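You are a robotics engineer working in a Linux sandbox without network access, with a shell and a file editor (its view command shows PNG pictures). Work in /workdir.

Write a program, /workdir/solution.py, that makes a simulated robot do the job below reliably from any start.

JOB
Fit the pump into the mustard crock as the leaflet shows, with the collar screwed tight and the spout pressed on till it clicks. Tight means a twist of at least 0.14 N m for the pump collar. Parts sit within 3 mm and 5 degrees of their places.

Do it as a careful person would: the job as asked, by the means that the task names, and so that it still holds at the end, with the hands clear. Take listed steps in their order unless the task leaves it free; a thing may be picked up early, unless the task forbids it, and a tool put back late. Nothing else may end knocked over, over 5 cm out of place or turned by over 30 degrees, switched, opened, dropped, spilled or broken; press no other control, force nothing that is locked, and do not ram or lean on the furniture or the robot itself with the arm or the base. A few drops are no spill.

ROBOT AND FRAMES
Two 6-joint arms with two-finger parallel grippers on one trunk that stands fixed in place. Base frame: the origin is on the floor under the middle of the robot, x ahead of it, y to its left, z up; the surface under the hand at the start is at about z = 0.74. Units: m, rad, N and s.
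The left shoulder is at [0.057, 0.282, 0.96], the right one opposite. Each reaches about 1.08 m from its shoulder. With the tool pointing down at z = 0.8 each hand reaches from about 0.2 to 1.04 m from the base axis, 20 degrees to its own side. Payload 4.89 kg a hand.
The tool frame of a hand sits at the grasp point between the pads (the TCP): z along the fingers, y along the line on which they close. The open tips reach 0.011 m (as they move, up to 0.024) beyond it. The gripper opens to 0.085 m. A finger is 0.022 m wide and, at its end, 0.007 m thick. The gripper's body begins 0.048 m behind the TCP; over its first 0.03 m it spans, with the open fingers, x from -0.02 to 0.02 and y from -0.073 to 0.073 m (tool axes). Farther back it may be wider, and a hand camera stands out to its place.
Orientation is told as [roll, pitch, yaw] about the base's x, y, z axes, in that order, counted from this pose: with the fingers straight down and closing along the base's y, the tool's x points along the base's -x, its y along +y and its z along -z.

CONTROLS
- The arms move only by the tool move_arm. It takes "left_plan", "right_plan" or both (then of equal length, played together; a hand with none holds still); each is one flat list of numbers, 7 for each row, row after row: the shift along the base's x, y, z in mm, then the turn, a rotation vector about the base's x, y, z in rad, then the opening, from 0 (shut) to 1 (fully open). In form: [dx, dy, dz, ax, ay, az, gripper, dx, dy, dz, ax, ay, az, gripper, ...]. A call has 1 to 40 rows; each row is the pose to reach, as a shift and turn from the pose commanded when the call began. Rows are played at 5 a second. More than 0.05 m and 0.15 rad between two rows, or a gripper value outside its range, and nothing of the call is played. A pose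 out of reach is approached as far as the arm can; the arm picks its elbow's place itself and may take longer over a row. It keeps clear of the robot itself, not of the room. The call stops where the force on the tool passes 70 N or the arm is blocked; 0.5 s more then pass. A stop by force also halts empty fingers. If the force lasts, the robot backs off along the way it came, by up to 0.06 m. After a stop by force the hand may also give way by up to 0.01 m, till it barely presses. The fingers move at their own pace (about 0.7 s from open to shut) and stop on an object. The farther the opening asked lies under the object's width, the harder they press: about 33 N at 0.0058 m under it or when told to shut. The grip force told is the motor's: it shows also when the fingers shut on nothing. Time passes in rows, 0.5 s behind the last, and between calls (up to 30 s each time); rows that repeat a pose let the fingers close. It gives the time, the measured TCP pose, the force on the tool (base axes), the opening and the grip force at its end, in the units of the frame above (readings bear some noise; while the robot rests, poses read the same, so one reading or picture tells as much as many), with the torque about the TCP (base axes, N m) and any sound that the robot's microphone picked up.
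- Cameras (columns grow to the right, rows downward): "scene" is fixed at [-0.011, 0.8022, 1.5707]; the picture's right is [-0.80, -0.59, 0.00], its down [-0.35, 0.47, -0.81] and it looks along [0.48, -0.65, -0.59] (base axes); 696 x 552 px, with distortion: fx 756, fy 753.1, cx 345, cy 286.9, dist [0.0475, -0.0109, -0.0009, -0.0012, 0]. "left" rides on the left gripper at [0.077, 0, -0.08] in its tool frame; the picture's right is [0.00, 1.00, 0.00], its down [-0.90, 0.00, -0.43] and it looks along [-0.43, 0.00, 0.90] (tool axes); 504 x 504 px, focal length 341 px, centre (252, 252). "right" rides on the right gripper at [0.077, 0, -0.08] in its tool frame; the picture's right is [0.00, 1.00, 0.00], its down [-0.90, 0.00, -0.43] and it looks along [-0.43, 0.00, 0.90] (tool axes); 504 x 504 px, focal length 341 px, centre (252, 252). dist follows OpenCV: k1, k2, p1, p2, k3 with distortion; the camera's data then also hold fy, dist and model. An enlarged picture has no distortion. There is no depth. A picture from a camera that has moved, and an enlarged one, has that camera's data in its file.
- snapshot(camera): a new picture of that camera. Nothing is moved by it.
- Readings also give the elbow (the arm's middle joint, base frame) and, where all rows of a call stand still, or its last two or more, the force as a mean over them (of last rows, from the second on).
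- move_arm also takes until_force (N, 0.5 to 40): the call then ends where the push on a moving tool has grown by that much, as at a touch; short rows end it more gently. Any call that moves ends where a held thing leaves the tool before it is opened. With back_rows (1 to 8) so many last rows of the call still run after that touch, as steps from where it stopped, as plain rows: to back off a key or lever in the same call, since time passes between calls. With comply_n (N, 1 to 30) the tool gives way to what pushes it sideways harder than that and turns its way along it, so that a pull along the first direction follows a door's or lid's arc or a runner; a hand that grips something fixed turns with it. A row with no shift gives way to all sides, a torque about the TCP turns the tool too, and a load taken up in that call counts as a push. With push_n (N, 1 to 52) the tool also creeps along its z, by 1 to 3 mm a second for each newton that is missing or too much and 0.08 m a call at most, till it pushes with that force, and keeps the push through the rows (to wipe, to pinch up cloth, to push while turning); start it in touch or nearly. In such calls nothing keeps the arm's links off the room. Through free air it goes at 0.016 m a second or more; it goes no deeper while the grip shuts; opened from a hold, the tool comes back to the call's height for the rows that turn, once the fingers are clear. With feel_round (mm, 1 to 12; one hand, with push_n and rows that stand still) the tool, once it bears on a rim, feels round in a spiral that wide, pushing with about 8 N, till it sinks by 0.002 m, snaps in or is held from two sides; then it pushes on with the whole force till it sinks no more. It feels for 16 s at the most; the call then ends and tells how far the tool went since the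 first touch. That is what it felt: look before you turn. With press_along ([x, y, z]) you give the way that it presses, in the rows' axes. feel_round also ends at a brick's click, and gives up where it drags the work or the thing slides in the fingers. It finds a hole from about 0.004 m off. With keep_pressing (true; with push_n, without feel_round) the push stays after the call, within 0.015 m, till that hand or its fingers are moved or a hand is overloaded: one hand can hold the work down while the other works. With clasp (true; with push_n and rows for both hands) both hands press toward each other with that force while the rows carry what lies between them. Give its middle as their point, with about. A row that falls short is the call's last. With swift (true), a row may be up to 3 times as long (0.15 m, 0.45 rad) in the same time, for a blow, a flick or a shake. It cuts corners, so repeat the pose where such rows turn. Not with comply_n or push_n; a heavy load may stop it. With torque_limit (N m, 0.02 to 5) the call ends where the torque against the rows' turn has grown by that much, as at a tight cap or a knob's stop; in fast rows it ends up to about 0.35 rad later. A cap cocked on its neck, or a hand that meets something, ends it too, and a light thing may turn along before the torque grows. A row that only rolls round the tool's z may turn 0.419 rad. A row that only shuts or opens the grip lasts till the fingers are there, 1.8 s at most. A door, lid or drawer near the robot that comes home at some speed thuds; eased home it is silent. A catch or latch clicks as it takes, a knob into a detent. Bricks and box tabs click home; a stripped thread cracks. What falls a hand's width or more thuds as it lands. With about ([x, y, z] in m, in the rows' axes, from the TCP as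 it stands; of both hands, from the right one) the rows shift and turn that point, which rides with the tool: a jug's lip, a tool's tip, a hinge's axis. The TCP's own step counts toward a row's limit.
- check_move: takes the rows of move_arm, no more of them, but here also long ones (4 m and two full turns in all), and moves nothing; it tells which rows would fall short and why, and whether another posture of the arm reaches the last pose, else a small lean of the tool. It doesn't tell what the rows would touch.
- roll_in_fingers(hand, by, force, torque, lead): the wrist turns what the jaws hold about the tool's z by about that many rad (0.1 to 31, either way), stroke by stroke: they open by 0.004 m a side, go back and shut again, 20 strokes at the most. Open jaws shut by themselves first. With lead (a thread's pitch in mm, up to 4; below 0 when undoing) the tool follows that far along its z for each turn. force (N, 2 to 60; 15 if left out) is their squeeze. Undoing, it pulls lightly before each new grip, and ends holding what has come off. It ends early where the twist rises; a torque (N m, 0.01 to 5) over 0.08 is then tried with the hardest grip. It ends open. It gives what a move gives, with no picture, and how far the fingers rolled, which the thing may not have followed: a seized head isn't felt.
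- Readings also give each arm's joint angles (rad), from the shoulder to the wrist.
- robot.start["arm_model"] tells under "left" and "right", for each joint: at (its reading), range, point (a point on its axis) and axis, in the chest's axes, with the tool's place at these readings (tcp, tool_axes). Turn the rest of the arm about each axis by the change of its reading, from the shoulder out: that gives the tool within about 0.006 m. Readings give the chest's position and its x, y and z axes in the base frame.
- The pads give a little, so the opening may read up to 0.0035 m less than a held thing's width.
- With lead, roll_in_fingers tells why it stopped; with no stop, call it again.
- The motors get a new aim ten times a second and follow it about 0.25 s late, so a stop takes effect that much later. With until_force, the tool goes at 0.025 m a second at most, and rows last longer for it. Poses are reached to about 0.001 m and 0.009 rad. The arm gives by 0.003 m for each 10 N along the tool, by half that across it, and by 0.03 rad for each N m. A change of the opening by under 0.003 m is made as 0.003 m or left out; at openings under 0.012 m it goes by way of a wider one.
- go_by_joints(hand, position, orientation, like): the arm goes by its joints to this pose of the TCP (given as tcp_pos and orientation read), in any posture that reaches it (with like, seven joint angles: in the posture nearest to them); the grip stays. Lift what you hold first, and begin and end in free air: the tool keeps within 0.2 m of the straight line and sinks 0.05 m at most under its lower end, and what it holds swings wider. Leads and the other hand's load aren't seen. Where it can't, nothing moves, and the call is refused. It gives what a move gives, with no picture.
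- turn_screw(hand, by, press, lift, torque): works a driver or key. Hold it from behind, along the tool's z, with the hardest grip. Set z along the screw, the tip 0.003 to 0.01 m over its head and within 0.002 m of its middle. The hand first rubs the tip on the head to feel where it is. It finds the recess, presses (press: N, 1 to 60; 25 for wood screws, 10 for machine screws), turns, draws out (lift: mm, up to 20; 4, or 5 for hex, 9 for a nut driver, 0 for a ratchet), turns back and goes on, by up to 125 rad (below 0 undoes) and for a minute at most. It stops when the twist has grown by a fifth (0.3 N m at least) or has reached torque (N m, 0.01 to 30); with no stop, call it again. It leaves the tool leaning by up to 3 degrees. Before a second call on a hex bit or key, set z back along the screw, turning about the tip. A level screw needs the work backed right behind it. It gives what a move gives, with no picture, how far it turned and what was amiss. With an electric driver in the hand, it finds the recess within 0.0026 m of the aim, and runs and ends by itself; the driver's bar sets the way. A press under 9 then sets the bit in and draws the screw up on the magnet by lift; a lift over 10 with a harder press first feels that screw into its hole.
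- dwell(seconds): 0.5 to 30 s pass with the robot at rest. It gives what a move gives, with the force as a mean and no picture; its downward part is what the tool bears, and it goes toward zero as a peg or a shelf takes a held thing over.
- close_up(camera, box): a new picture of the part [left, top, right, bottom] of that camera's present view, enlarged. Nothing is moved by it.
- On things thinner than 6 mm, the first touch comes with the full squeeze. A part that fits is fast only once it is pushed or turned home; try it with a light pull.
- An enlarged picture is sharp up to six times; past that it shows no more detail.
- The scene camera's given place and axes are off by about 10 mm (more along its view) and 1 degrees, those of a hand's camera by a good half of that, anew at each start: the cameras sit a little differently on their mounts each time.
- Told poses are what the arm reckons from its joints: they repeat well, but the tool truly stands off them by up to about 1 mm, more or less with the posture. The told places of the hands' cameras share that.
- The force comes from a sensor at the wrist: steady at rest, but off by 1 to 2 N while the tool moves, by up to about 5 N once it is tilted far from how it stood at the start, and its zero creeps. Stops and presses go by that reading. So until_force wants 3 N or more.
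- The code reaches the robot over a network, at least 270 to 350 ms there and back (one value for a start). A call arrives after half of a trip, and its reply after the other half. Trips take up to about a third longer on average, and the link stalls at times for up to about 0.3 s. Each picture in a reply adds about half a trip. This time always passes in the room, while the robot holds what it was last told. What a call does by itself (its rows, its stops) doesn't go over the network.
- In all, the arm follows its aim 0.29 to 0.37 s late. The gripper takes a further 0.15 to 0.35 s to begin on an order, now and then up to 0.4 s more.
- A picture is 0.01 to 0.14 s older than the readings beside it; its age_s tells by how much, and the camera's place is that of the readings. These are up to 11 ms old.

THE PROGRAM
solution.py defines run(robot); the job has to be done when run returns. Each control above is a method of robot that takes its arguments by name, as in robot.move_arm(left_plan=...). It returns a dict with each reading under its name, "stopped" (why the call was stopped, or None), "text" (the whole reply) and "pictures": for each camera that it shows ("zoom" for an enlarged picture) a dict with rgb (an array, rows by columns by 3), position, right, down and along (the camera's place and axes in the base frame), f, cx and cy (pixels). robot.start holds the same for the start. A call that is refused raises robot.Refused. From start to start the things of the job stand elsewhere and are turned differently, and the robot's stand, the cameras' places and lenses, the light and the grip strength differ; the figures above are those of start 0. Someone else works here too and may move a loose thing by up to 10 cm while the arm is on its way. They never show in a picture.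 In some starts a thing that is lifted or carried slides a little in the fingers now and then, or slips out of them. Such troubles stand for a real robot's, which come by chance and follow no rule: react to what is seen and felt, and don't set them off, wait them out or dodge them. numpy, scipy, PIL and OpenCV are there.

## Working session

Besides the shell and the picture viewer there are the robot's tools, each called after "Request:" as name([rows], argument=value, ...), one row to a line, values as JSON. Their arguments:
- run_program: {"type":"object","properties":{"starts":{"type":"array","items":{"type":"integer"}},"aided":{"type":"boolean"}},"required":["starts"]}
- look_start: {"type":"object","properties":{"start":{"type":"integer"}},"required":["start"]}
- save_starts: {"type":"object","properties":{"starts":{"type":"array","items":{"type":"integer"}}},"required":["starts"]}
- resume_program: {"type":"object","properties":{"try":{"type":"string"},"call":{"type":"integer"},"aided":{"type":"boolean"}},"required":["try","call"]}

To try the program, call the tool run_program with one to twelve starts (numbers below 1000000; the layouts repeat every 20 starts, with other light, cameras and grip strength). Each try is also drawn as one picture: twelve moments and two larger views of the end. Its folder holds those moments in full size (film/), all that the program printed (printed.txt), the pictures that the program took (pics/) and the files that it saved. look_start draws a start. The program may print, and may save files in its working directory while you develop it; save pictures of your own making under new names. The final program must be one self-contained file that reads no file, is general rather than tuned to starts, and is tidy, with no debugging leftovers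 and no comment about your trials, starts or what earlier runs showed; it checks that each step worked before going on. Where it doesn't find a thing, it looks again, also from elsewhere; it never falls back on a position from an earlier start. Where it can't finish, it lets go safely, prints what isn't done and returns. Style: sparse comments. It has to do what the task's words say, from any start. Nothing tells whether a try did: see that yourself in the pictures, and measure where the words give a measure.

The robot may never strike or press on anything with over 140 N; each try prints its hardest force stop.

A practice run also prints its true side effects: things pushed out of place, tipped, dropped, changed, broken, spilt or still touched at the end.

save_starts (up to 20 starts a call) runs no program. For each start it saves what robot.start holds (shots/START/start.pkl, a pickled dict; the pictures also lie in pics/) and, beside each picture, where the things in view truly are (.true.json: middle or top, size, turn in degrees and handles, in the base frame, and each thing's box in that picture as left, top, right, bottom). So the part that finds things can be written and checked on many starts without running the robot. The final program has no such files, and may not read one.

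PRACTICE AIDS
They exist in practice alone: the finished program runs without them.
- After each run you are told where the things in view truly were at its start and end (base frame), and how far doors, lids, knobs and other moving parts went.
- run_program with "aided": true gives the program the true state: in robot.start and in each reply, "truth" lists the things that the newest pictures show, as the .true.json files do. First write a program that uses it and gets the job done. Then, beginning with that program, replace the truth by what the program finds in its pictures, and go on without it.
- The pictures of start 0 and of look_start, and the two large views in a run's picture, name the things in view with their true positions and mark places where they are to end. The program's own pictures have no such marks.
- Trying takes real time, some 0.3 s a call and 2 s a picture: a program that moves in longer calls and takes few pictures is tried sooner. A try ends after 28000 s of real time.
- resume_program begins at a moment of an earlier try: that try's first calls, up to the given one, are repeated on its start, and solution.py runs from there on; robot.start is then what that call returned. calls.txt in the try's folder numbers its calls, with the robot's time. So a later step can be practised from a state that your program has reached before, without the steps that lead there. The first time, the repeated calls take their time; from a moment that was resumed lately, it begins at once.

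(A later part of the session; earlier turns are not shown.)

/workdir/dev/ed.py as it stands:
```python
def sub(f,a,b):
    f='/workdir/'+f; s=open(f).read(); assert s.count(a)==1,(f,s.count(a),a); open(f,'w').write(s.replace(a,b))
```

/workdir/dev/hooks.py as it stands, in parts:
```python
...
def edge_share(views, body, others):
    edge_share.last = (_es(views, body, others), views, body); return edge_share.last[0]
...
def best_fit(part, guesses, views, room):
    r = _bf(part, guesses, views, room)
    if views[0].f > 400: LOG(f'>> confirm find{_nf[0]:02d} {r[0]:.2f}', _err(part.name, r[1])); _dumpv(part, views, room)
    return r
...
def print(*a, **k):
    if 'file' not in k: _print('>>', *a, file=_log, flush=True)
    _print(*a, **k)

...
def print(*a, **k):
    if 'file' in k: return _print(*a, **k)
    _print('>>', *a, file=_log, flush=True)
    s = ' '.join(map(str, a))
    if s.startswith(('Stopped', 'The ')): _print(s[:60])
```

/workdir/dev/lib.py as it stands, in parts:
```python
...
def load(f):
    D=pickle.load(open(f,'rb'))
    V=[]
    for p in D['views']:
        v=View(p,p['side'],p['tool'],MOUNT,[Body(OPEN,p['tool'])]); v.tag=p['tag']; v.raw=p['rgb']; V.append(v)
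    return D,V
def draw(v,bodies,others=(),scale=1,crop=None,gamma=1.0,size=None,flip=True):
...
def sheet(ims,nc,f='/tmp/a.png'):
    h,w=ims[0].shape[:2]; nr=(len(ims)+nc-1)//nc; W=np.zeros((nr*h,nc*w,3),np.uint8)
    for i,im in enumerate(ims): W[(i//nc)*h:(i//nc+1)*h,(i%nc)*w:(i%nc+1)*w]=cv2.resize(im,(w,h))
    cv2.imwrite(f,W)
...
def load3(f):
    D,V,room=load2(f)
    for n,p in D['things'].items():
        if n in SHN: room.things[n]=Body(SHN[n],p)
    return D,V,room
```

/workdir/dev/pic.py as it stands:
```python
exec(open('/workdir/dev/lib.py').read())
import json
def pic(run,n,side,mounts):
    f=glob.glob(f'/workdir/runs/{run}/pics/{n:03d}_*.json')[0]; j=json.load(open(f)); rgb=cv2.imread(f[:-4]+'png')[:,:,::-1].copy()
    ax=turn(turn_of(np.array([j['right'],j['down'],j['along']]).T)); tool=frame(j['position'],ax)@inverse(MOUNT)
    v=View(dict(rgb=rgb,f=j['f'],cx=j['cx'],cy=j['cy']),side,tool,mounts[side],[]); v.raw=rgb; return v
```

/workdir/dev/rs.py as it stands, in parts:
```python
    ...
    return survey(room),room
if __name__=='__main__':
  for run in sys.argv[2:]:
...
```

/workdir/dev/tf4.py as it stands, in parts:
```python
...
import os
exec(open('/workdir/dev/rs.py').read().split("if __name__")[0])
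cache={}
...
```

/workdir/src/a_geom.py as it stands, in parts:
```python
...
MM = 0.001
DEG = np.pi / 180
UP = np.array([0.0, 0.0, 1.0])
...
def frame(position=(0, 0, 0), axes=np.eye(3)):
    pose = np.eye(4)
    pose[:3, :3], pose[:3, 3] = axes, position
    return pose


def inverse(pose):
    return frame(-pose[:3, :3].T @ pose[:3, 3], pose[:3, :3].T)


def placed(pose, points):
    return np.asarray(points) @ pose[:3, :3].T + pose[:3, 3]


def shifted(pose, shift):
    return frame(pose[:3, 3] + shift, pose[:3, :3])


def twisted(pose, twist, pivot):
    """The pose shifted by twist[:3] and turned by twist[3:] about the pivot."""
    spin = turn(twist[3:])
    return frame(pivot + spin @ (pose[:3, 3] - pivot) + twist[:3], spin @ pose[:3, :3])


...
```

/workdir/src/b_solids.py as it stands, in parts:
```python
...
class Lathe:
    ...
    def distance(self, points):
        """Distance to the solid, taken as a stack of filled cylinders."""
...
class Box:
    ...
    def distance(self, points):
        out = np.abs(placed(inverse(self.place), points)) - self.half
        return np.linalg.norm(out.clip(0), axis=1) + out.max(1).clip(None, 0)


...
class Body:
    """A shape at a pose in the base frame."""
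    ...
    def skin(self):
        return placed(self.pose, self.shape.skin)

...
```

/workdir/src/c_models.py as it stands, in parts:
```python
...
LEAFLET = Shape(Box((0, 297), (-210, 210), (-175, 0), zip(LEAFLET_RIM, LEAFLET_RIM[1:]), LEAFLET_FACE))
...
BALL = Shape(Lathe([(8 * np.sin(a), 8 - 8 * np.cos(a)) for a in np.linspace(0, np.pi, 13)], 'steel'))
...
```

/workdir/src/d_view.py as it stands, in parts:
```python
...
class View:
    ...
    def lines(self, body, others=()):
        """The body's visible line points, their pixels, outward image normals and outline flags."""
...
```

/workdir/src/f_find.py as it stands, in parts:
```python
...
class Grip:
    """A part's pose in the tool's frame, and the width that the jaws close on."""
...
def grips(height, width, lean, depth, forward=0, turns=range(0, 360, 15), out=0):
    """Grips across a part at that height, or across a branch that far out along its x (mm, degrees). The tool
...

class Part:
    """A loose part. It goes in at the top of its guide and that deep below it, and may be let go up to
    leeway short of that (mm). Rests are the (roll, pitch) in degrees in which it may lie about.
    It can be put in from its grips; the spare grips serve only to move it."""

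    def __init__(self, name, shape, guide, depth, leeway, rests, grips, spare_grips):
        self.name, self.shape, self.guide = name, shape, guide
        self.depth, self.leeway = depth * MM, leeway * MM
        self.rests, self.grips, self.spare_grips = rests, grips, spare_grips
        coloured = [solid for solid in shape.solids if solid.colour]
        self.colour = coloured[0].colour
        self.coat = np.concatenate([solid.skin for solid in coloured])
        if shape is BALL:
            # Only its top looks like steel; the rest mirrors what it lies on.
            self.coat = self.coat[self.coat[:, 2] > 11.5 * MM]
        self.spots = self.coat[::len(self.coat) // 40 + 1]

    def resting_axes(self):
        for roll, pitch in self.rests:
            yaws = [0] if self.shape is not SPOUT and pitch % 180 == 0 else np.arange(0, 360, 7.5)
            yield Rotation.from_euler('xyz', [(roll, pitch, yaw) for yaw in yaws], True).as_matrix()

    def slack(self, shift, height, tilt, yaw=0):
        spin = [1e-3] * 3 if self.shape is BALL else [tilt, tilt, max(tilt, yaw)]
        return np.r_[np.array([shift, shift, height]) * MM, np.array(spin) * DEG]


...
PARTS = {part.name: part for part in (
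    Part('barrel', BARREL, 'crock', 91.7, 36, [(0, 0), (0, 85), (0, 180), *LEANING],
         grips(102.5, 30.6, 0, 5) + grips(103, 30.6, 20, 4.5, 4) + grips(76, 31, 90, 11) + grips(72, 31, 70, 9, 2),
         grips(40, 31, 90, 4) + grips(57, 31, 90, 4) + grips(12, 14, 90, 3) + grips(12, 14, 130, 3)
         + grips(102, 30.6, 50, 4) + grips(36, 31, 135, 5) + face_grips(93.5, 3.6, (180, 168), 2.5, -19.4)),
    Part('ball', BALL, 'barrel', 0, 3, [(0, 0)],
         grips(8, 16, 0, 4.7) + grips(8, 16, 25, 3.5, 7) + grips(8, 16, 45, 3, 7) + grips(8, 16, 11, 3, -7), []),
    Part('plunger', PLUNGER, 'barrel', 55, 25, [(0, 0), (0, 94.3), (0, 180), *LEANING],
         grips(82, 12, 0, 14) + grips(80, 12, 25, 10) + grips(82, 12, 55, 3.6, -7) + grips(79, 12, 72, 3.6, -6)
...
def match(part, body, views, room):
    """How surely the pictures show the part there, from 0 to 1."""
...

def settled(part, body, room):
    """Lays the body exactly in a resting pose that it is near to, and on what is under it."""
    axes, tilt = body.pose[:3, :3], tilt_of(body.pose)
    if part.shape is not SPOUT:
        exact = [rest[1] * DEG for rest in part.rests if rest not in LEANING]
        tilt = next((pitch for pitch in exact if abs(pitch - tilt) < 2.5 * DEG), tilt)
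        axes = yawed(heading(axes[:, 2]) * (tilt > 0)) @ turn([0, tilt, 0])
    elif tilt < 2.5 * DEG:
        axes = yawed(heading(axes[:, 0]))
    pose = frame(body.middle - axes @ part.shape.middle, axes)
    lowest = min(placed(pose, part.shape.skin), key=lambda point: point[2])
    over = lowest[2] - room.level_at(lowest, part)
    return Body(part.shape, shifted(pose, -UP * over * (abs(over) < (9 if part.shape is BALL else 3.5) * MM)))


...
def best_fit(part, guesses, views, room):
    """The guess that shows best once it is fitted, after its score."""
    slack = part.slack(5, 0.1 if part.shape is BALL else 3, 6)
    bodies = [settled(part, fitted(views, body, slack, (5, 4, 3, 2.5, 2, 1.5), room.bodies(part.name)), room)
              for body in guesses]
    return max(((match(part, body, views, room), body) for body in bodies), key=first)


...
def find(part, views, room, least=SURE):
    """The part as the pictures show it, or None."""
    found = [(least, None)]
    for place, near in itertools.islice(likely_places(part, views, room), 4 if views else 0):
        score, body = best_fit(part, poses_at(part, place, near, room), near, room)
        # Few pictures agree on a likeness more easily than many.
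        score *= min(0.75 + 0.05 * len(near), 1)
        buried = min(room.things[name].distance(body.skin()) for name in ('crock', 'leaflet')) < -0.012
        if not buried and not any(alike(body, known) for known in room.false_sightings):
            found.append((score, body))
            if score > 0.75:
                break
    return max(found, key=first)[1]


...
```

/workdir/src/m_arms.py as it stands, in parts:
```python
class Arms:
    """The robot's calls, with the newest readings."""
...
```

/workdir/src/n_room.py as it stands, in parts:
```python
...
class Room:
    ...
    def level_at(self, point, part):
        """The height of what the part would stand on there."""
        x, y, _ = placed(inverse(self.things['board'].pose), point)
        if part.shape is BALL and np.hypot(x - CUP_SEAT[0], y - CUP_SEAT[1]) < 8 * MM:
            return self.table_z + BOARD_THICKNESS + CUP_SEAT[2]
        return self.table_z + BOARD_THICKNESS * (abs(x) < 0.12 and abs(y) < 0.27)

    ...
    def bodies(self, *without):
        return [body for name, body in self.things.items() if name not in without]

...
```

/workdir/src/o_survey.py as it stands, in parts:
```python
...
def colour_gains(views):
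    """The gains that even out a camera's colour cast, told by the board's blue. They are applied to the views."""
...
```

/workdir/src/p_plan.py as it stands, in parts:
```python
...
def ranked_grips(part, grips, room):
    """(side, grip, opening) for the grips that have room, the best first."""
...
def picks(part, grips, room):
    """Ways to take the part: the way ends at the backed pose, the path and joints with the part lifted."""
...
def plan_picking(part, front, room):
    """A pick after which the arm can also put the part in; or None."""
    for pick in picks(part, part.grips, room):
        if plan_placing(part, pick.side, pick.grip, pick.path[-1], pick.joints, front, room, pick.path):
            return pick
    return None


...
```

Request:
run_program(starts=[620,621,622,623,624,625,626,627,628,629,630,631], aided=true)

```text
start 620: the program ran to its end; ended at 1918 s after 1104 calls; force stops 0; side effects: none; picture: runs/040_start620/film.png
truly, at the start (base frame, m): pump barrel middle [0.657, 0.18, 0.805], turned 132.0 degrees; valve ball middle [0.532, 0.125, 0.767], turned -90.0 degrees; pump plunger middle [0.526, 0.229, 0.798], turned -143.0 degrees; pump collar middle [0.638, -0.191, 0.769], turned 14.0 degrees; pump spout middle [0.509, -0.211, 0.767], turned 101.0 degrees; mustard crock middle [0.592, -0.015, 0.809], turned -90.0 degrees; blue prep board middle [0.592, -0.015, 0.771], turned -90.0 degrees
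truly, at the end (base frame, m): valve ball middle [0.608, 0.126, 0.76], turned -90.0 degrees; pump plunger middle [0.526, 0.229, 0.798], turned -143.0 degrees; pump collar middle [0.638, -0.191, 0.769], turned 14.0 degrees; pump spout middle [0.509, -0.211, 0.767], turned 101.0 degrees
Stopped: the ball went wrong too often. Not done: fit the ba

start 621: the program ran to its end; ended at 996 s after 557 calls; force stops 0; side effects: none; picture: runs/040_start621/film.png
truly, at the start (base frame, m): pump barrel middle [0.625, 0.212, 0.805], turned -106.0 degrees; valve ball middle [0.532, 0.125, 0.767], turned -90.0 degrees; pump plunger middle [0.407, 0.148, 0.749], turned 70.0 degrees; pump collar middle [0.667, -0.145, 0.769], turned 16.0 degrees; pump spout middle [0.571, -0.198, 0.767], turned -7.0 degrees; mustard crock middle [0.592, -0.015, 0.809], turned -90.0 degrees; blue prep board middle [0.592, -0.015, 0.771], turned -90.0 degrees; mustard pump leaflet middle [0.834, 0.063, 0.873], turned -92.0 degrees
truly, at the end (base frame, m): pump barrel middle [0.593, -0.015, 0.828], turned -104.0 degrees; pump plunger middle [0.592, -0.015, 0.873], turned 12.0 degrees; pump collar middle [0.667, -0.145, 0.769], turned 16.0 degrees; pump spout middle [0.571, -0.198, 0.767], turned -7.0 degrees
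Stopped: ENOUGH. Not done: fit the collar, screw the collar

start 622: the program ran to its end; ended at 482 s after 265 calls; force stops 0; side effects: none; picture: runs/040_start622/film.png
truly, at the start (base frame, m): pump barrel middle [0.623, 0.262, 0.793], turned 62.0 degrees; valve ball middle [0.532, 0.125, 0.767], turned -90.0 degrees; pump plunger middle [0.483, 0.165, 0.798], turned -34.0 degrees; pump collar middle [0.643, -0.266, 0.769], turned -114.0 degrees; pump spout middle [0.539, -0.207, 0.767], turned 163.0 degrees; mustard crock middle [0.592, -0.015, 0.809], turned -90.0 degrees; blue prep board middle [0.592, -0.015, 0.771], turned -90.0 degrees; mustard pump leaflet middle [0.84, 0.032, 0.873], turned -86.0 degrees
truly, at the end (base frame, m): pump barrel middle [0.592, -0.015, 0.828], turned 57.0 degrees; pump plunger middle [0.592, -0.014, 0.873], turned -34.0 degrees; pump collar middle [0.643, -0.266, 0.769], turned -114.0 degrees; pump spout middle [0.539, -0.207, 0.767], turned 163.0 degrees
Stopped: ENOUGH. Not done: fit the collar, screw the collar

start 623: the program ran to its end; ended at 621 s after 322 calls; force stops 0; side effects: none; picture: runs/040_start623/film.png
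truly, at the start (base frame, m): pump barrel middle [0.691, 0.03, 0.805], turned 41.0 degrees; valve ball middle [0.532, 0.025, 0.767], turned -90.0 degrees; pump plunger middle [0.539, 0.138, 0.798], turned -131.0 degrees; pump collar middle [0.631, -0.326, 0.769], turned 65.0 degrees; pump spout middle [0.485, -0.263, 0.767], turned -113.0 degrees; mustard crock middle [0.592, -0.115, 0.809], turned -90.0 degrees; mustard pump leaflet middle [0.833, -0.061, 0.873], turned -90.0 degrees; blue prep board middle [0.592, -0.115, 0.771], turned -90.0 degrees
truly, at the end (base frame, m): pump barrel middle [0.592, -0.115, 0.828], turned 23.0 degrees; pump plunger middle [0.592, -0.116, 0.873], turned -119.0 degrees; pump collar middle [0.631, -0.326, 0.769], turned 65.0 degrees; pump spout middle [0.485, -0.263, 0.767], turned -113.0 degrees
Stopped: ENOUGH. Not done: fit the collar, screw the collar

start 624: the program ran to its end; ended at 493 s after 257 calls; force stops 0; side effects: none; picture: runs/040_start624/film.png
truly, at the start (base frame, m): pump barrel middle [0.642, 0.207, 0.805], turned -90.0 degrees; valve ball middle [0.582, 0.175, 0.767], turned -90.0 degrees; pump plunger middle [0.536, 0.155, 0.798], turned 54.0 degrees; pump collar middle [0.702, -0.21, 0.769], turned -171.0 degrees; pump spout middle [0.522, -0.182, 0.767], turned -3.0 degrees; mustard crock middle [0.642, 0.035, 0.809], turned -90.0 degrees; blue prep board middle [0.642, 0.035, 0.771], turned -90.0 degrees; mustard pump leaflet middle [0.905, 0.022, 0.873], turned -95.0 degrees
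truly, at the end (base frame, m): pump barrel middle [0.642, 0.034, 0.828], turned -89.0 degrees; pump plunger middle [0.642, 0.034, 0.873], turned 60.0 degrees; pump collar middle [0.702, -0.21, 0.769], turned -171.0 degrees; pump spout middle [0.522, -0.182, 0.767], turned -3.0 degrees
Stopped: ENOUGH. Not done: fit the collar, screw the collar

start 625: the program ran to its end; ended at 478 s after 258 calls; force stops 0; side effects: none; picture: runs/040_start625/film.png
truly, at the start (base frame, m): pump barrel middle [0.646, 0.226, 0.793], turned 161.0 degrees; valve ball middle [0.582, 0.075, 0.767], turned -90.0 degrees; pump plunger middle [0.46, -0.087, 0.749], turned -93.0 degrees; pump collar middle [0.698, -0.194, 0.769], turned -109.0 degrees; pump spout middle [0.561, -0.2, 0.767], turned -179.0 degrees; mustard crock middle [0.642, -0.065, 0.809], turned -90.0 degrees; mustard pump leaflet middle [0.893, -0.106, 0.873], turned -86.0 degrees; blue prep board middle [0.642, -0.065, 0.771], turned -90.0 degrees
truly, at the end (base frame, m): pump barrel middle [0.641, -0.065, 0.828], turned 154.0 degrees; pump plunger middle [0.641, -0.064, 0.873], turned -124.0 degrees; pump collar middle [0.698, -0.194, 0.769], turned -109.0 degrees; pump spout middle [0.561, -0.2, 0.767], turned -179.0 degrees
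Stopped: ENOUGH. Not done: fit the collar, screw the collar

start 626: the program ran to its end; ended at 617 s after 320 calls; force stops 0; side effects: none; picture: runs/040_start626/film.png
truly, at the start (base frame, m): pump barrel middle [0.588, 0.365, 0.793], turned -71.0 degrees; valve ball middle [0.532, 0.225, 0.767], turned -90.0 degrees; pump plunger middle [0.518, 0.307, 0.798], turned 73.0 degrees; pump collar middle [0.623, -0.097, 0.769], turned -159.0 degrees; pump spout middle [0.532, -0.117, 0.767], turned 160.0 degrees; mustard crock middle [0.592, 0.085, 0.809], turned -90.0 degrees; blue prep board middle [0.592, 0.085, 0.771], turned -90.0 degrees
truly, at the end (base frame, m): pump barrel middle [0.592, 0.086, 0.828], turned 60.0 degrees; pump plunger middle [0.592, 0.086, 0.873], turned 80.0 degrees; pump collar middle [0.623, -0.097, 0.769], turned -159.0 degrees; pump spout middle [0.532, -0.117, 0.767], turned 160.0 degrees
Stopped: ENOUGH. Not done: fit the collar, screw the collar

start 627: the program ran to its end; ended at 513 s after 268 calls; force stops 0; side effects: none; picture: runs/040_start627/film.png
truly, at the start (base frame, m): pump barrel middle [0.682, 0.208, 0.805], turned -180.0 degrees; valve ball middle [0.532, 0.125, 0.767], turned -90.0 degrees; pump plunger middle [0.407, 0.046, 0.749], turned 70.0 degrees; pump collar middle [0.628, -0.174, 0.769], turned 175.0 degrees; pump spout middle [0.495, -0.221, 0.767], turned -119.0 degrees; mustard crock middle [0.592, -0.015, 0.809], turned -90.0 degrees; blue prep board middle [0.592, -0.015, 0.771], turned -90.0 degrees
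truly, at the end (base frame, m): pump barrel middle [0.591, -0.016, 0.828], turned -180.0 degrees; pump plunger middle [0.591, -0.016, 0.873], turned -136.0 degrees; pump collar middle [0.628, -0.174, 0.769], turned 175.0 degrees; pump spout middle [0.495, -0.221, 0.767], turned -119.0 degrees
Stopped: ENOUGH. Not done: fit the collar, screw the collar

start 628: the program ran to its end; ended at 519 s after 254 calls; force stops 0; side effects: none; picture: runs/040_start628/film.png
truly, at the start (base frame, m): pump barrel middle [0.739, 0.124, 0.805], turned 95.0 degrees; valve ball middle [0.582, 0.075, 0.767], turned -90.0 degrees; pump plunger middle [0.629, 0.067, 0.798], turned 86.0 degrees; pump collar middle [0.748, -0.203, 0.769], turned -85.0 degrees; pump spout middle [0.597, -0.195, 0.767], turned 53.0 degrees; mustard crock middle [0.642, -0.065, 0.809], turned -90.0 degrees; blue prep board middle [0.642, -0.065, 0.771], turned -90.0 degrees; mustard pump leaflet middle [0.9, -0.096, 0.873], turned -88.0 degrees
truly, at the end (base frame, m): pump barrel middle [0.643, -0.065, 0.828], turned 90.0 degrees; pump plunger middle [0.643, -0.065, 0.873], turned 63.0 degrees; pump collar middle [0.748, -0.203, 0.769], turned -85.0 degrees; pump spout middle [0.597, -0.195, 0.767], turned 53.0 degrees
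Stopped: ENOUGH. Not done: fit the collar, screw the collar

start 629: the program ran to its end; ended at 676 s after 360 calls; force stops 0; side effects: none; picture: runs/040_start629/film.png
truly, at the start (base frame, m): pump barrel middle [0.675, 0.277, 0.805], turned -81.0 degrees; valve ball middle [0.532, 0.175, 0.767], turned -90.0 degrees; pump plunger middle [0.478, -0.041, 0.798], turned -87.0 degrees; pump collar middle [0.688, -0.164, 0.769], turned 144.0 degrees; pump spout middle [0.445, -0.177, 0.752], turned -70.0 degrees; mustard crock middle [0.592, 0.035, 0.809], turned -90.0 degrees; mustard pump leaflet middle [0.861, 0.019, 0.873], turned -90.0 degrees; blue prep board middle [0.592, 0.035, 0.771], turned -90.0 degrees
truly, at the end (base frame, m): pump barrel middle [0.592, 0.035, 0.828], turned -90.0 degrees; pump plunger middle [0.592, 0.035, 0.873], turned -77.0 degrees; pump collar middle [0.688, -0.164, 0.769], turned 144.0 degrees; pump spout middle [0.445, -0.177, 0.752], turned -70.0 degrees
Stopped: ENOUGH. Not done: fit the collar, screw the collar

start 630: the program ran to its end; ended at 689 s after 363 calls; force stops 0; side effects: none; picture: runs/040_start630/film.png
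truly, at the start (base frame, m): pump barrel middle [0.67, 0.278, 0.805], turned -176.0 degrees; valve ball middle [0.582, 0.175, 0.767], turned -90.0 degrees; pump plunger middle [0.53, 0.209, 0.798], turned -1.0 degrees; pump collar middle [0.738, -0.16, 0.769], turned -13.0 degrees; pump spout middle [0.586, -0.154, 0.767], turned -151.0 degrees; mustard crock middle [0.642, 0.035, 0.809], turned -90.0 degrees; blue prep board middle [0.642, 0.035, 0.771], turned -90.0 degrees
truly, at the end (base frame, m): pump barrel middle [0.642, 0.034, 0.828], turned -150.0 degrees; pump plunger middle [0.642, 0.033, 0.873], turned -68.0 degrees; pump collar middle [0.738, -0.16, 0.769], turned -13.0 degrees; pump spout middle [0.586, -0.154, 0.767], turned -151.0 degrees
Stopped: ENOUGH. Not done: fit the collar, screw the collar

start 631: the program ran to its end; ended at 596 s after 316 calls; force stops 0; side effects: none; picture: runs/040_start631/film.png
truly, at the start (base frame, m): pump barrel middle [0.646, 0.193, 0.805], turned -131.0 degrees; valve ball middle [0.532, 0.075, 0.767], turned -90.0 degrees; pump plunger middle [0.513, 0.153, 0.798], turned -96.0 degrees; pump collar middle [0.684, -0.267, 0.769], turned 84.0 degrees; pump spout middle [0.43, -0.001, 0.752], turned -96.0 degrees; mustard crock middle [0.592, -0.065, 0.809], turned -90.0 degrees; blue prep board middle [0.592, -0.065, 0.771], turned -90.0 degrees; mustard pump leaflet middle [0.863, -0.073, 0.873], turned -88.0 degrees
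truly, at the end (base frame, m): pump barrel middle [0.591, -0.065, 0.828], turned -121.0 degrees; pump plunger middle [0.591, -0.065, 0.873], turned -101.0 degrees; pump collar middle [0.684, -0.267, 0.769], turned 84.0 degrees; pump spout middle [0.43, -0.001, 0.752], turned -96.0 degrees
Stopped: ENOUGH. Not done: fit the collar, screw the collar
```

```bash
cd /workdir; cat > dev/sum2.sh <<'E'
#!/bin/sh
for d in /workdir/runs/$1_start*; do echo "## $(basename $d)"; grep -E "^>>|^located|Traceback|Error|  lower" $d/log.txt | grep -vE "confirm|ENOUGH|slipped out|is fitted" | sed 's/None err//; s/  */ /g' | cut -c1-110 | head -${2:-14}; done
E
chmod +x dev/sum2.sh; dev/sum2.sh 040
```

```text
## 040_start620
>> DROPPED barrel from [626.6 91.3 974.5]
located barrel [ 0.2 0.1 -0.1] tilt 116.5/116 [637. 202.1 789.8]
located ball [0.6 0.2 0.7] tilt 0.0/92 [608.7 126.2 760.7]
>> ball: there is no way to take it
located ball [153.3 85.6 -11.3] tilt 0.0/92 [761.4 211.6 748.7]
>> ball: there is no way to take it
located ball [ 160.2 -323. -11.3] tilt 0.0/92 [ 768.3 -197. 748.7]
>> ball: there is no way to take it
located ball it shows nowhere else None
>> ball: it shows nowhere else
located ball [153.2 85.4 -11.3] tilt 0.0/92 [761.2 211.4 748.7]
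>> ball: there is no way to take it
located ball [0.7 0.3 0.7] tilt 0.0/92 [608.8 126.3 760.7]
>> ball: there is no way to take it
## 040_start621
>> DROPPED barrel from [617.7 162.7 946.6]
located barrel [-0.1 0. -0.5] tilt 8.2/8 [621.1 176. 805.6]
>> DROPPED plunger from [379. 147.2 816.6]
located plunger [ 0.9 -0.2 -2.5] tilt 99.6/94 [399.9 148.8 746.5]
>> lay plunger left w24 pick lean 10 tilt 90 [416.9 135.9 752.3] 0.2s
>> plunger: it has to be laid down for another grip
located plunger [ 0.3 -0.5 0.7] tilt 94.3/94 [370.3 135.5 749.7]
located plunger [-0.1 -0. -0.2] tilt 82.7/82 [471.9 153.9 757.8]
located plunger [ 0.4 -0.4 0.7] tilt 84.0/84 [458.4 161.6 756.7]
## 040_start622
>> DROPPED barrel from [622.2 262.1 910.9]
located barrel [0.2 0.6 0.7] tilt 0.0/0 [623.2 262.8 793.8]
>> DROPPED plunger from [508.3 122.2 924.1]
located plunger [0. 0.3 0.2] tilt 0.0/0 [497. 140.3 798.2]
## 040_start623
>> DROPPED barrel from [635.3 -50.7 984.3]
located barrel [-1.1 0.4 1.2] tilt 0.0/0 [654.9 -23.4 806.3]
located ball [-1. 0.4 0.5] tilt 0.0/64 [632. -33.6 760.5]
>> DROPPED plunger from [537.7 137. 895. ]
located plunger [-0.4 0.1 0.7] tilt 0.0/0 [538.6 137.1 798.7]
## 040_start624
>> DROPPED barrel from [641.3 102.5 990.8]
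located barrel [-1.1 0.4 1. ] tilt 0.0/0 [642. 135.6 806.1]
>> DROPPED plunger from [ 556.5 130.5 1020.3]
located plunger [-0.5 -0.4 0.5] tilt 0.0/0 [534.5 155.6 798.5]
## 040_start625
>> DROPPED barrel from [644.9 171.9 934.4]
located barrel [0.7 0.6 1. ] tilt 0.0/0 [646.8 198.8 806.1]
>> DROPPED plunger from [431.5 -84.6 945.5]
located plunger [0.7 0.1 0.8] tilt 94.3/94 [376.7 -78.9 749.8]
## 040_start626
>> DROPPED barrel from [588.8 295.7 941.9]
located barrel [-0.4 0.7 0.1] tilt 88.3/88 [589.4 396.8 760.1]
located plunger [0.2 0.7 0. ] tilt 0.0/0 [518.2 307.7 798. ]
>> DROPPED plunger from [517.4 308.3 894.6]
located plunger [0. 0.6 0. ] tilt 0.0/0 [518. 307.6 798. ]
## 040_start627
>> DROPPED barrel from [681.5 208.8 986.8]
located barrel [0.3 0.9 0.8] tilt 0.0/0 [682.3 209.1 805.9]
>> DROPPED plunger from [378.3 45.9 890.4]
located plunger [1.4 0.2 0.6] tilt 94.3/94 [372.4 44.2 749.6]
## 040_start628
>> DROPPED barrel from [737.6 124. 924. ]
located barrel [-0.1 0.2 1.2] tilt 0.0/0 [738.9 124.4 806.3]
>> DROPPED plunger from [ 634.9 11.7 1020.3]
located plunger [-0.4 0.1 0.7] tilt 0.0/0 [630.6 54.1 798.7]
## 040_start629
>> DROPPED barrel from [653.8 217.1 950.1]
located barrel [-0.2 0.4 0.4] tilt 0.0/0 [664.9 250.6 805.5]
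>> plunger: it is not where it was
located plunger [ 0.3 -0.2 -0.1] tilt 0.0/0 [478.3 -41.2 797.9]
>> DROPPED plunger from [477.8 -40.7 893.6]
located plunger [ 0. 0.4 -0.1] tilt 0.0/0 [478. -41.6 797.9]
## 040_start630
>> DROPPED barrel from [658.3 173.4 970.4]
located barrel [-0.4 -0.1 0. ] tilt 85.0/85 [594.5 198.6 770. ]
>> lay barrel left w31 pick lean 5 tilt 90 [489.3 351.4 761.5] 0.4s
>> barrel: it has to be laid down for another grip
located barrel [0.7 0.3 0. ] tilt 85.0/85 [443.7 324.1 758. ]
>> plunger: it is not where it was
located plunger [ 0. -0.1 0.5] tilt 94.3/94 [457. 208.9 749.5]
>> DROPPED plunger from [428.1 209.4 862.7]
located plunger [ 1.2 -0. 0.5] tilt 94.3/94 [423.2 190. 749.5]
## 040_start631
>> DROPPED barrel from [636.7 150.5 942. ]
located barrel [-0.4 0.5 1. ] tilt 0.0/0 [639.7 167.7 806.1]
>> DROPPED plunger from [513. 152.6 894.8]
located plunger [0. 0.2 0.5] tilt 0.0/0 [513. 153.2 798.5]
located plunger [-0.4 0.6 0.5] tilt 0.0/0 [512.6 153.6 798.5]
```

```bash
cd /workdir; grep -A60 "DROPPED plunger" runs/040_start621/log.txt | grep -vE "measure.*seat|looked" | cut -c1-170; grep -n "located ball" runs/040_start620/log.txt | head -2;  grep -n "confirm" runs/040_start620/log.txt | head -8
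```

```text
>> DROPPED plunger from [379.  147.2 816.6]
>> plunger: it slipped out of the fingers
>> confirm find09 0.76 err [0.4 0.  0.7] tilt 94.3/94
>> confirm find10 0.77 err [ 0.9 -0.2 -2.5] tilt 99.6/94
located plunger None err [ 0.9 -0.2 -2.5] tilt 99.6/94 [399.9 148.8 746.5]
plan none plunger 0.0s
>> lay plunger left w24 pick lean 10 tilt 90 [416.9 135.9 752.3] 0.2s
  glance o23 plunger m0.78 e0.71 err [ 1.3  0.  -2.7] tilt 99.5/94
  glance o24 plunger m0.84 e0.79 err [ 2.9  0.1 -3.5] tilt 99.3/94
  grasp None gap 23.6
>> plunger: it has to be laid down for another grip
>> confirm find13 0.77 err [ 0.2 -0.5  0.7] tilt 94.3/94
>> confirm find14 0.76 err [ 0.3 -0.5  0.7] tilt 94.3/94
located plunger None err [ 0.3 -0.5  0.7] tilt 94.3/94 [370.3 135.5 749.7]
plan plunger left w12 open 32 pick lean 4 x [-1.  -0.  -0.1] z [ 0.1  0.  -1. ] place lean 90 1.2s
  glance o27 plunger m0.82 e0.81 err [ 0.1 -0.2  0.6] tilt 94.3/94
  glance o28 plunger m0.84 e0.92 err [ 0.3 -0.1  0.6] tilt 94.3/94
  grasp None gap 12.0
   [645] stop left stopped in row 22 (left hand): the held thing left the tool; the comma thud [ 353.2  129.  1000. ] [-0.9, 0.6, 0.2] 0.01
>> plunger: it slipped out of the fingers
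>> confirm find17 0.71 err [ 0.2 -0.7 -3.6] tilt 87.2/82
>> confirm find18 0.78 err [-0.1 -0.  -0.2] tilt 82.7/82
located plunger None err [-0.1 -0.  -0.2] tilt 82.7/82 [471.9 153.9 757.8]
plan plunger left w12 open 32 pick lean 11 x [-1.   0.1  0.2] z [-0.2  0.  -1. ] place lean 72 0.3s
  glance o31 plunger m0.71 e0.72 err [-0.2 -0.  -0.7] tilt 82.6/82
  glance o32 plunger m0.79 e0.84 err [-0.3  0.3 -0.6] tilt 82.5/82
  grasp None gap 11.6
   [850] stop left stopped in row 6 (left hand): the held thing left the tool; the comman None [502.3 150.4 894.2] [-0.8, 0.9, -0.8] 0.03
>> plunger: it slipped out of the fingers
>> confirm find20 0.67 err [ 0.2 -2.1 -2. ] tilt 87.7/84
>> confirm find21 0.76 err [ 0.4 -0.4  0.7] tilt 84.0/84
located plunger None err [ 0.4 -0.4  0.7] tilt 84.0/84 [458.4 161.6 756.7]
plan plunger left w12 open 32 pick lean 12 x [-1.   0.1  0.2] z [-0.2  0.  -1. ] place lean 72 0.2s
  glance o35 plunger m0.73 e0.76 err [ 0.4 -0.7  0.1] tilt 84.0/84
  glance o36 plunger m0.73 e0.76 err [ 0.3 -0.6  0.1] tilt 83.9/84
  grasp None gap 12.0
  measure o37 held plunger 2 m0.88 moved [ 2.  -0.2 -0.4] 2 off [ 2.2  0.4 44.1] err [0.2 0.1 0.9] tilt 1.8/2 | guide [-0.5 -1.2  1.2]  e0.69
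  measure o39 held plunger 2 m0.89 moved [ 0.2 -0.   0.1] 0 off [ 0.1 -0.6  7.2] err [ 0.4 -0.2 -0.1] tilt 0.4/0 | guide [-0.5 -0.9  1.2]  e0.71
   touch stopped in row 17 (left hand): the force on the tool changed at [571.7 -15.1 908.3] goal [571.7 -15.1 905.5] [0.3, 0.0, 1.9] [-0.01, -0.01, 0.01]
== plunger None at 987 s
>> Stopped: ENOUGH. Not done: fit the collar, screw the collar tight, fit the spout, press the spout on
end [('barrel', [0.593, -0.015, 0.828], -104.0, 0), ('ball', [0.593, -0.015, 0.81], -78.0, 77), ('plunger', [0.592, -0.015, 0.873], 12.0, 0), ('collar', [0.667, -0.145, 0
38:located ball None err [0.6 0.2 0.7] tilt 0.0/92 [608.7 126.2 760.7]
45:located ball None err [153.3  85.6 -11.3] tilt 0.0/92 [761.4 211.6 748.7]
16:>> confirm find06 0.92 err [ 0.2  0.1 -0.1] tilt 116.5/116
17:>> confirm find07 0.92 err [ 0.2  0.1 -0.1] tilt 116.5/116
36:>> confirm find09 0.61 err [0.5 0.3 0.7] tilt 0.0/92
37:>> confirm find10 0.57 err [0.6 0.2 0.7] tilt 0.0/92
43:>> confirm find12 0.58 err [153.4  85.8 -11.3] tilt 0.0/92
44:>> confirm find13 0.60 err [153.3  85.6 -11.3] tilt 0.0/92
50:>> confirm find16 0.55 err [ 160.3 -323.1  -11.3] tilt 0.0/92
51:>> confirm find17 0.57 err [ 160.2 -323.   -11.3] tilt 0.0/92
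```

```bash
cd /workdir; cat > /tmp/t.py <<'E'
exec(open('/workdir/dev/rs.py').read().split("if __name__")[0])
ims=[]
for f,p in (('09',(608.7,126.2,760.7)),('12',(761.4,211.6,748.7)),('16',(768.3,-197,748.7))):
    D,V,room=load3(f'/workdir/runs/040_start620/find{f}.pkl'); room.things['leaflet']=Body(LEAFLET,D['things']['leaflet']); colour_gains(V) if f=='09' else 0
    b=Body(BALL,frame(np.array(p)*MM-UP*0.008)); s,b=best_fit(PARTS['ball'],[b],V,room)
    print(s,edge_share(V,b,room.bodies('ball')),[round(float(edge_share([v],b,room.bodies('ball'))),2) for v in V],[len(v.lines(b,room.bodies('ball'))[0]) for v in V],room.things['leaflet'].distance(b.skin()))
    ims+=[draw(v,[b],room.bodies('ball'),size=300,crop=0.025,gamma=0.7) for v in V]+[np.zeros((300,300,3),np.uint8)]*(4-len(V))
sheet(ims,4)
E
OMP_NUM_THREADS=1 python3 /tmp/t.py
```

```text
0.5673578 0.6612906 [0.48, 0.7, 0.0, 0.62] [30, 34, 0, 39] 0.05
0.56978095 0.4124008 [0.29, 0.35, 0.26, 0.53] [19, 21, 23, 17] -0.009552664545517717
0.55210847 0.41390356 [0.39, 0.38, 0.35, 0.28] [19, 20, 23, 16] -0.009444298366466541
```

View /tmp/a.png

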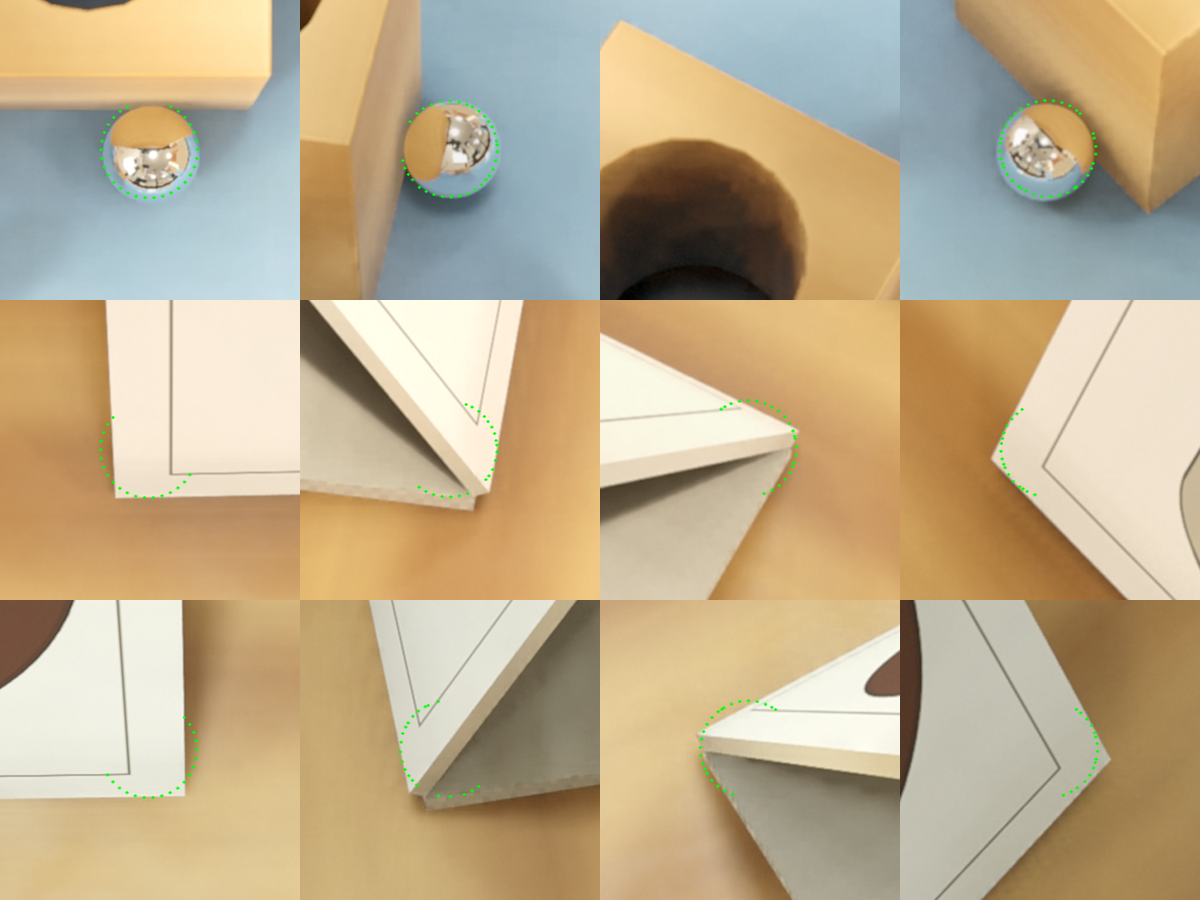

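```bash
cd /workdir; cat > /tmp/e.py <<'E'
exec(open('/workdir/dev/ed.py').read())
sub('src/f_find.py',"'leaflet')) < -0.012","'leaflet')) < -7 * MM")
sub('src/f_find.py',"""    pose = frame(body.middle - axes @ part.shape.middle, axes)
    lowest = min(placed(pose, part.shape.skin), key=lambda point: point[2])
    over = lowest[2] - room.level_at(lowest, part)
    return Body(part.shape, shifted(pose, -UP * over * (abs(over) < (9 if part.shape is BALL else 3.5) * MM)))
""","""    body = Body(part.shape, frame(body.middle - axes @ part.shape.middle, axes))
    over = afloat(part, body, room)
    return Body(part.shape, shifted(body.pose, -UP * over * (abs(over) < (9 if part.shape is BALL else 3.5) * MM)))
""")
sub('src/f_find.py',"""def settled(part""","""def afloat(part, body, room):
    lowest = min(body.skin(), key=lambda point: point[2])
    return lowest[2] - room.level_at(lowest, part)


def settled(part""")
sub('src/f_find.py',"""    return max(((match(part, body, views, room), body) for body in bodies), key=first)
""","""    scores = [match(part, body, views, room) - 6 * min(abs(afloat(part, body, room)), 0.01) for body in bodies]
    return max(zip(scores, bodies), key=first)
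""")
sub('src/f_find.py',"""class Part:""","""def tipped(grips, angles):
    \"\"\"The same grips with the hand tipped sideways about the point of contact.\"\"\"
    return [Grip(twisted(grip.pose, np.r_[0, 0, 0, angle * DEG, 0, 0], placed(grip.pose, grip.contact)),
                 grip.width, grip.contact) for grip in grips for angle in angles]


class Part:""")
sub('src/f_find.py',"""grips(8, 16, 11, 3, -7), []),""","""grips(8, 16, 11, 3, -7),
         tipped(grips(8, 16, 0, 2) + grips(8, 16, 14, 2, 7) + grips(8, 16, 30, 2, 8), (0, 7, -7, 14, -14))),""")
sub('src/p_plan.py',"""    for pick in picks(part, part.grips, room):
        if plan_placing""","""    # A ball can be put in from any grip.
    for pick in itertools.chain(picks(part, part.grips, room), picks(part, part.spare_grips * (part.shape is BALL), room)):
        if plan_placing""")
E
python3 /tmp/e.py; cat > /tmp/t.py <<'E'
exec(open('/workdir/dev/rs.py').read().split("if __name__")[0])
class R: start=None
def fake(room):
    S=pickle.load(open('/workdir/shots/0/start.pkl','rb')); r=R(); r.start=S; a=Arms(r); a.in_reach=lambda *x:True; room.arms=a
D,V,room=load3(f'/workdir/runs/040_start620/find09.pkl'); room.things['leaflet']=Body(LEAFLET,D['things']['leaflet']); fake(room)
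part=PARTS['ball']; B=room.things['board'].pose
room.things['ball']=b=Body(BALL,frame(np.array((608.7,126.2,760.7))*MM-UP*0.008))
t=time.time(); p=plan_picking(part,np.pi,room); print(time.time()-t,p and (p.side,p.opening,(b.pose@inverse(p.grip.pose))[:3,:3].T.ravel()))
rng=np.random.default_rng(0); res=[]; bad=[]
room.things.pop('plunger')
while len(res)<60:
    q=(rng.uniform(-0.12,0.2),rng.uniform(-0.1,0.26),0); p=placed(B,q); p[2]=room.level_at(p,part)
    b=Body(BALL,frame(p)); ds={k:x.distance(b.skin()) for k,x in room.things.items() if k!='ball' and (k!='board' or q[0]>0.12)}
    if not 0<min(ds.values())<0.002: continue
    room.things['ball']=b; r=[bool(ranked_grips(part,part.grips,room))]; r+=[r[0] or bool(ranked_grips(part,part.spare_grips,room))]; res.append(r)
    if not r[1]: bad.append(' '.join(f'{k[:3]}{d*1000:.0f}' for k,d in ds.items() if d<0.049))
print(np.mean(res,0),bad)
E
OMP_NUM_THREADS=1 python3 /tmp/t.py
```

```text
0.9889194965362549 None
[0.92 0.92] ['sta1 cro47', 'boa31 lea1', 'boa31 lea1', 'boa33 lea1', 'sta2 cro43']
```

```bash
cd /workdir; ls; wc -l src/*.py; cat dev/mk.sh; grep -n "tipped" -r src
```

```text
__pycache__
dev
pics
runs
shots
solution.py
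src
start0
  108 src/a_geom.py
  175 src/b_solids.py
   59 src/c_models.py
  153 src/d_view.py
   97 src/e_fit.py
  236 src/f_find.py
   69 src/k_chain.py
   81 src/m_arms.py
  102 src/n_room.py
   86 src/o_survey.py
  165 src/p_plan.py
  449 src/q_job.py
 1780 total
#!/bin/sh
cd /workdir && cat src/*.py "$@" > solution.py && python3 -m py_compile solution.py && wc -l solution.py
src/f_find.py:32:def tipped(grips, angles):
src/f_find.py:33:    """The same grips with the hand tipped sideways about the point of contact."""
src/f_find.py:75:         tipped(grips(8, 16, 0, 2) + grips(8, 16, 14, 2, 7) + grips(8, 16, 30, 2, 8), (0, 7, -7, 14, -14))),
src/f_find.py:200:    """The body, and the best of the same tipped a little or turned end for end, and shifted to suit."""
```

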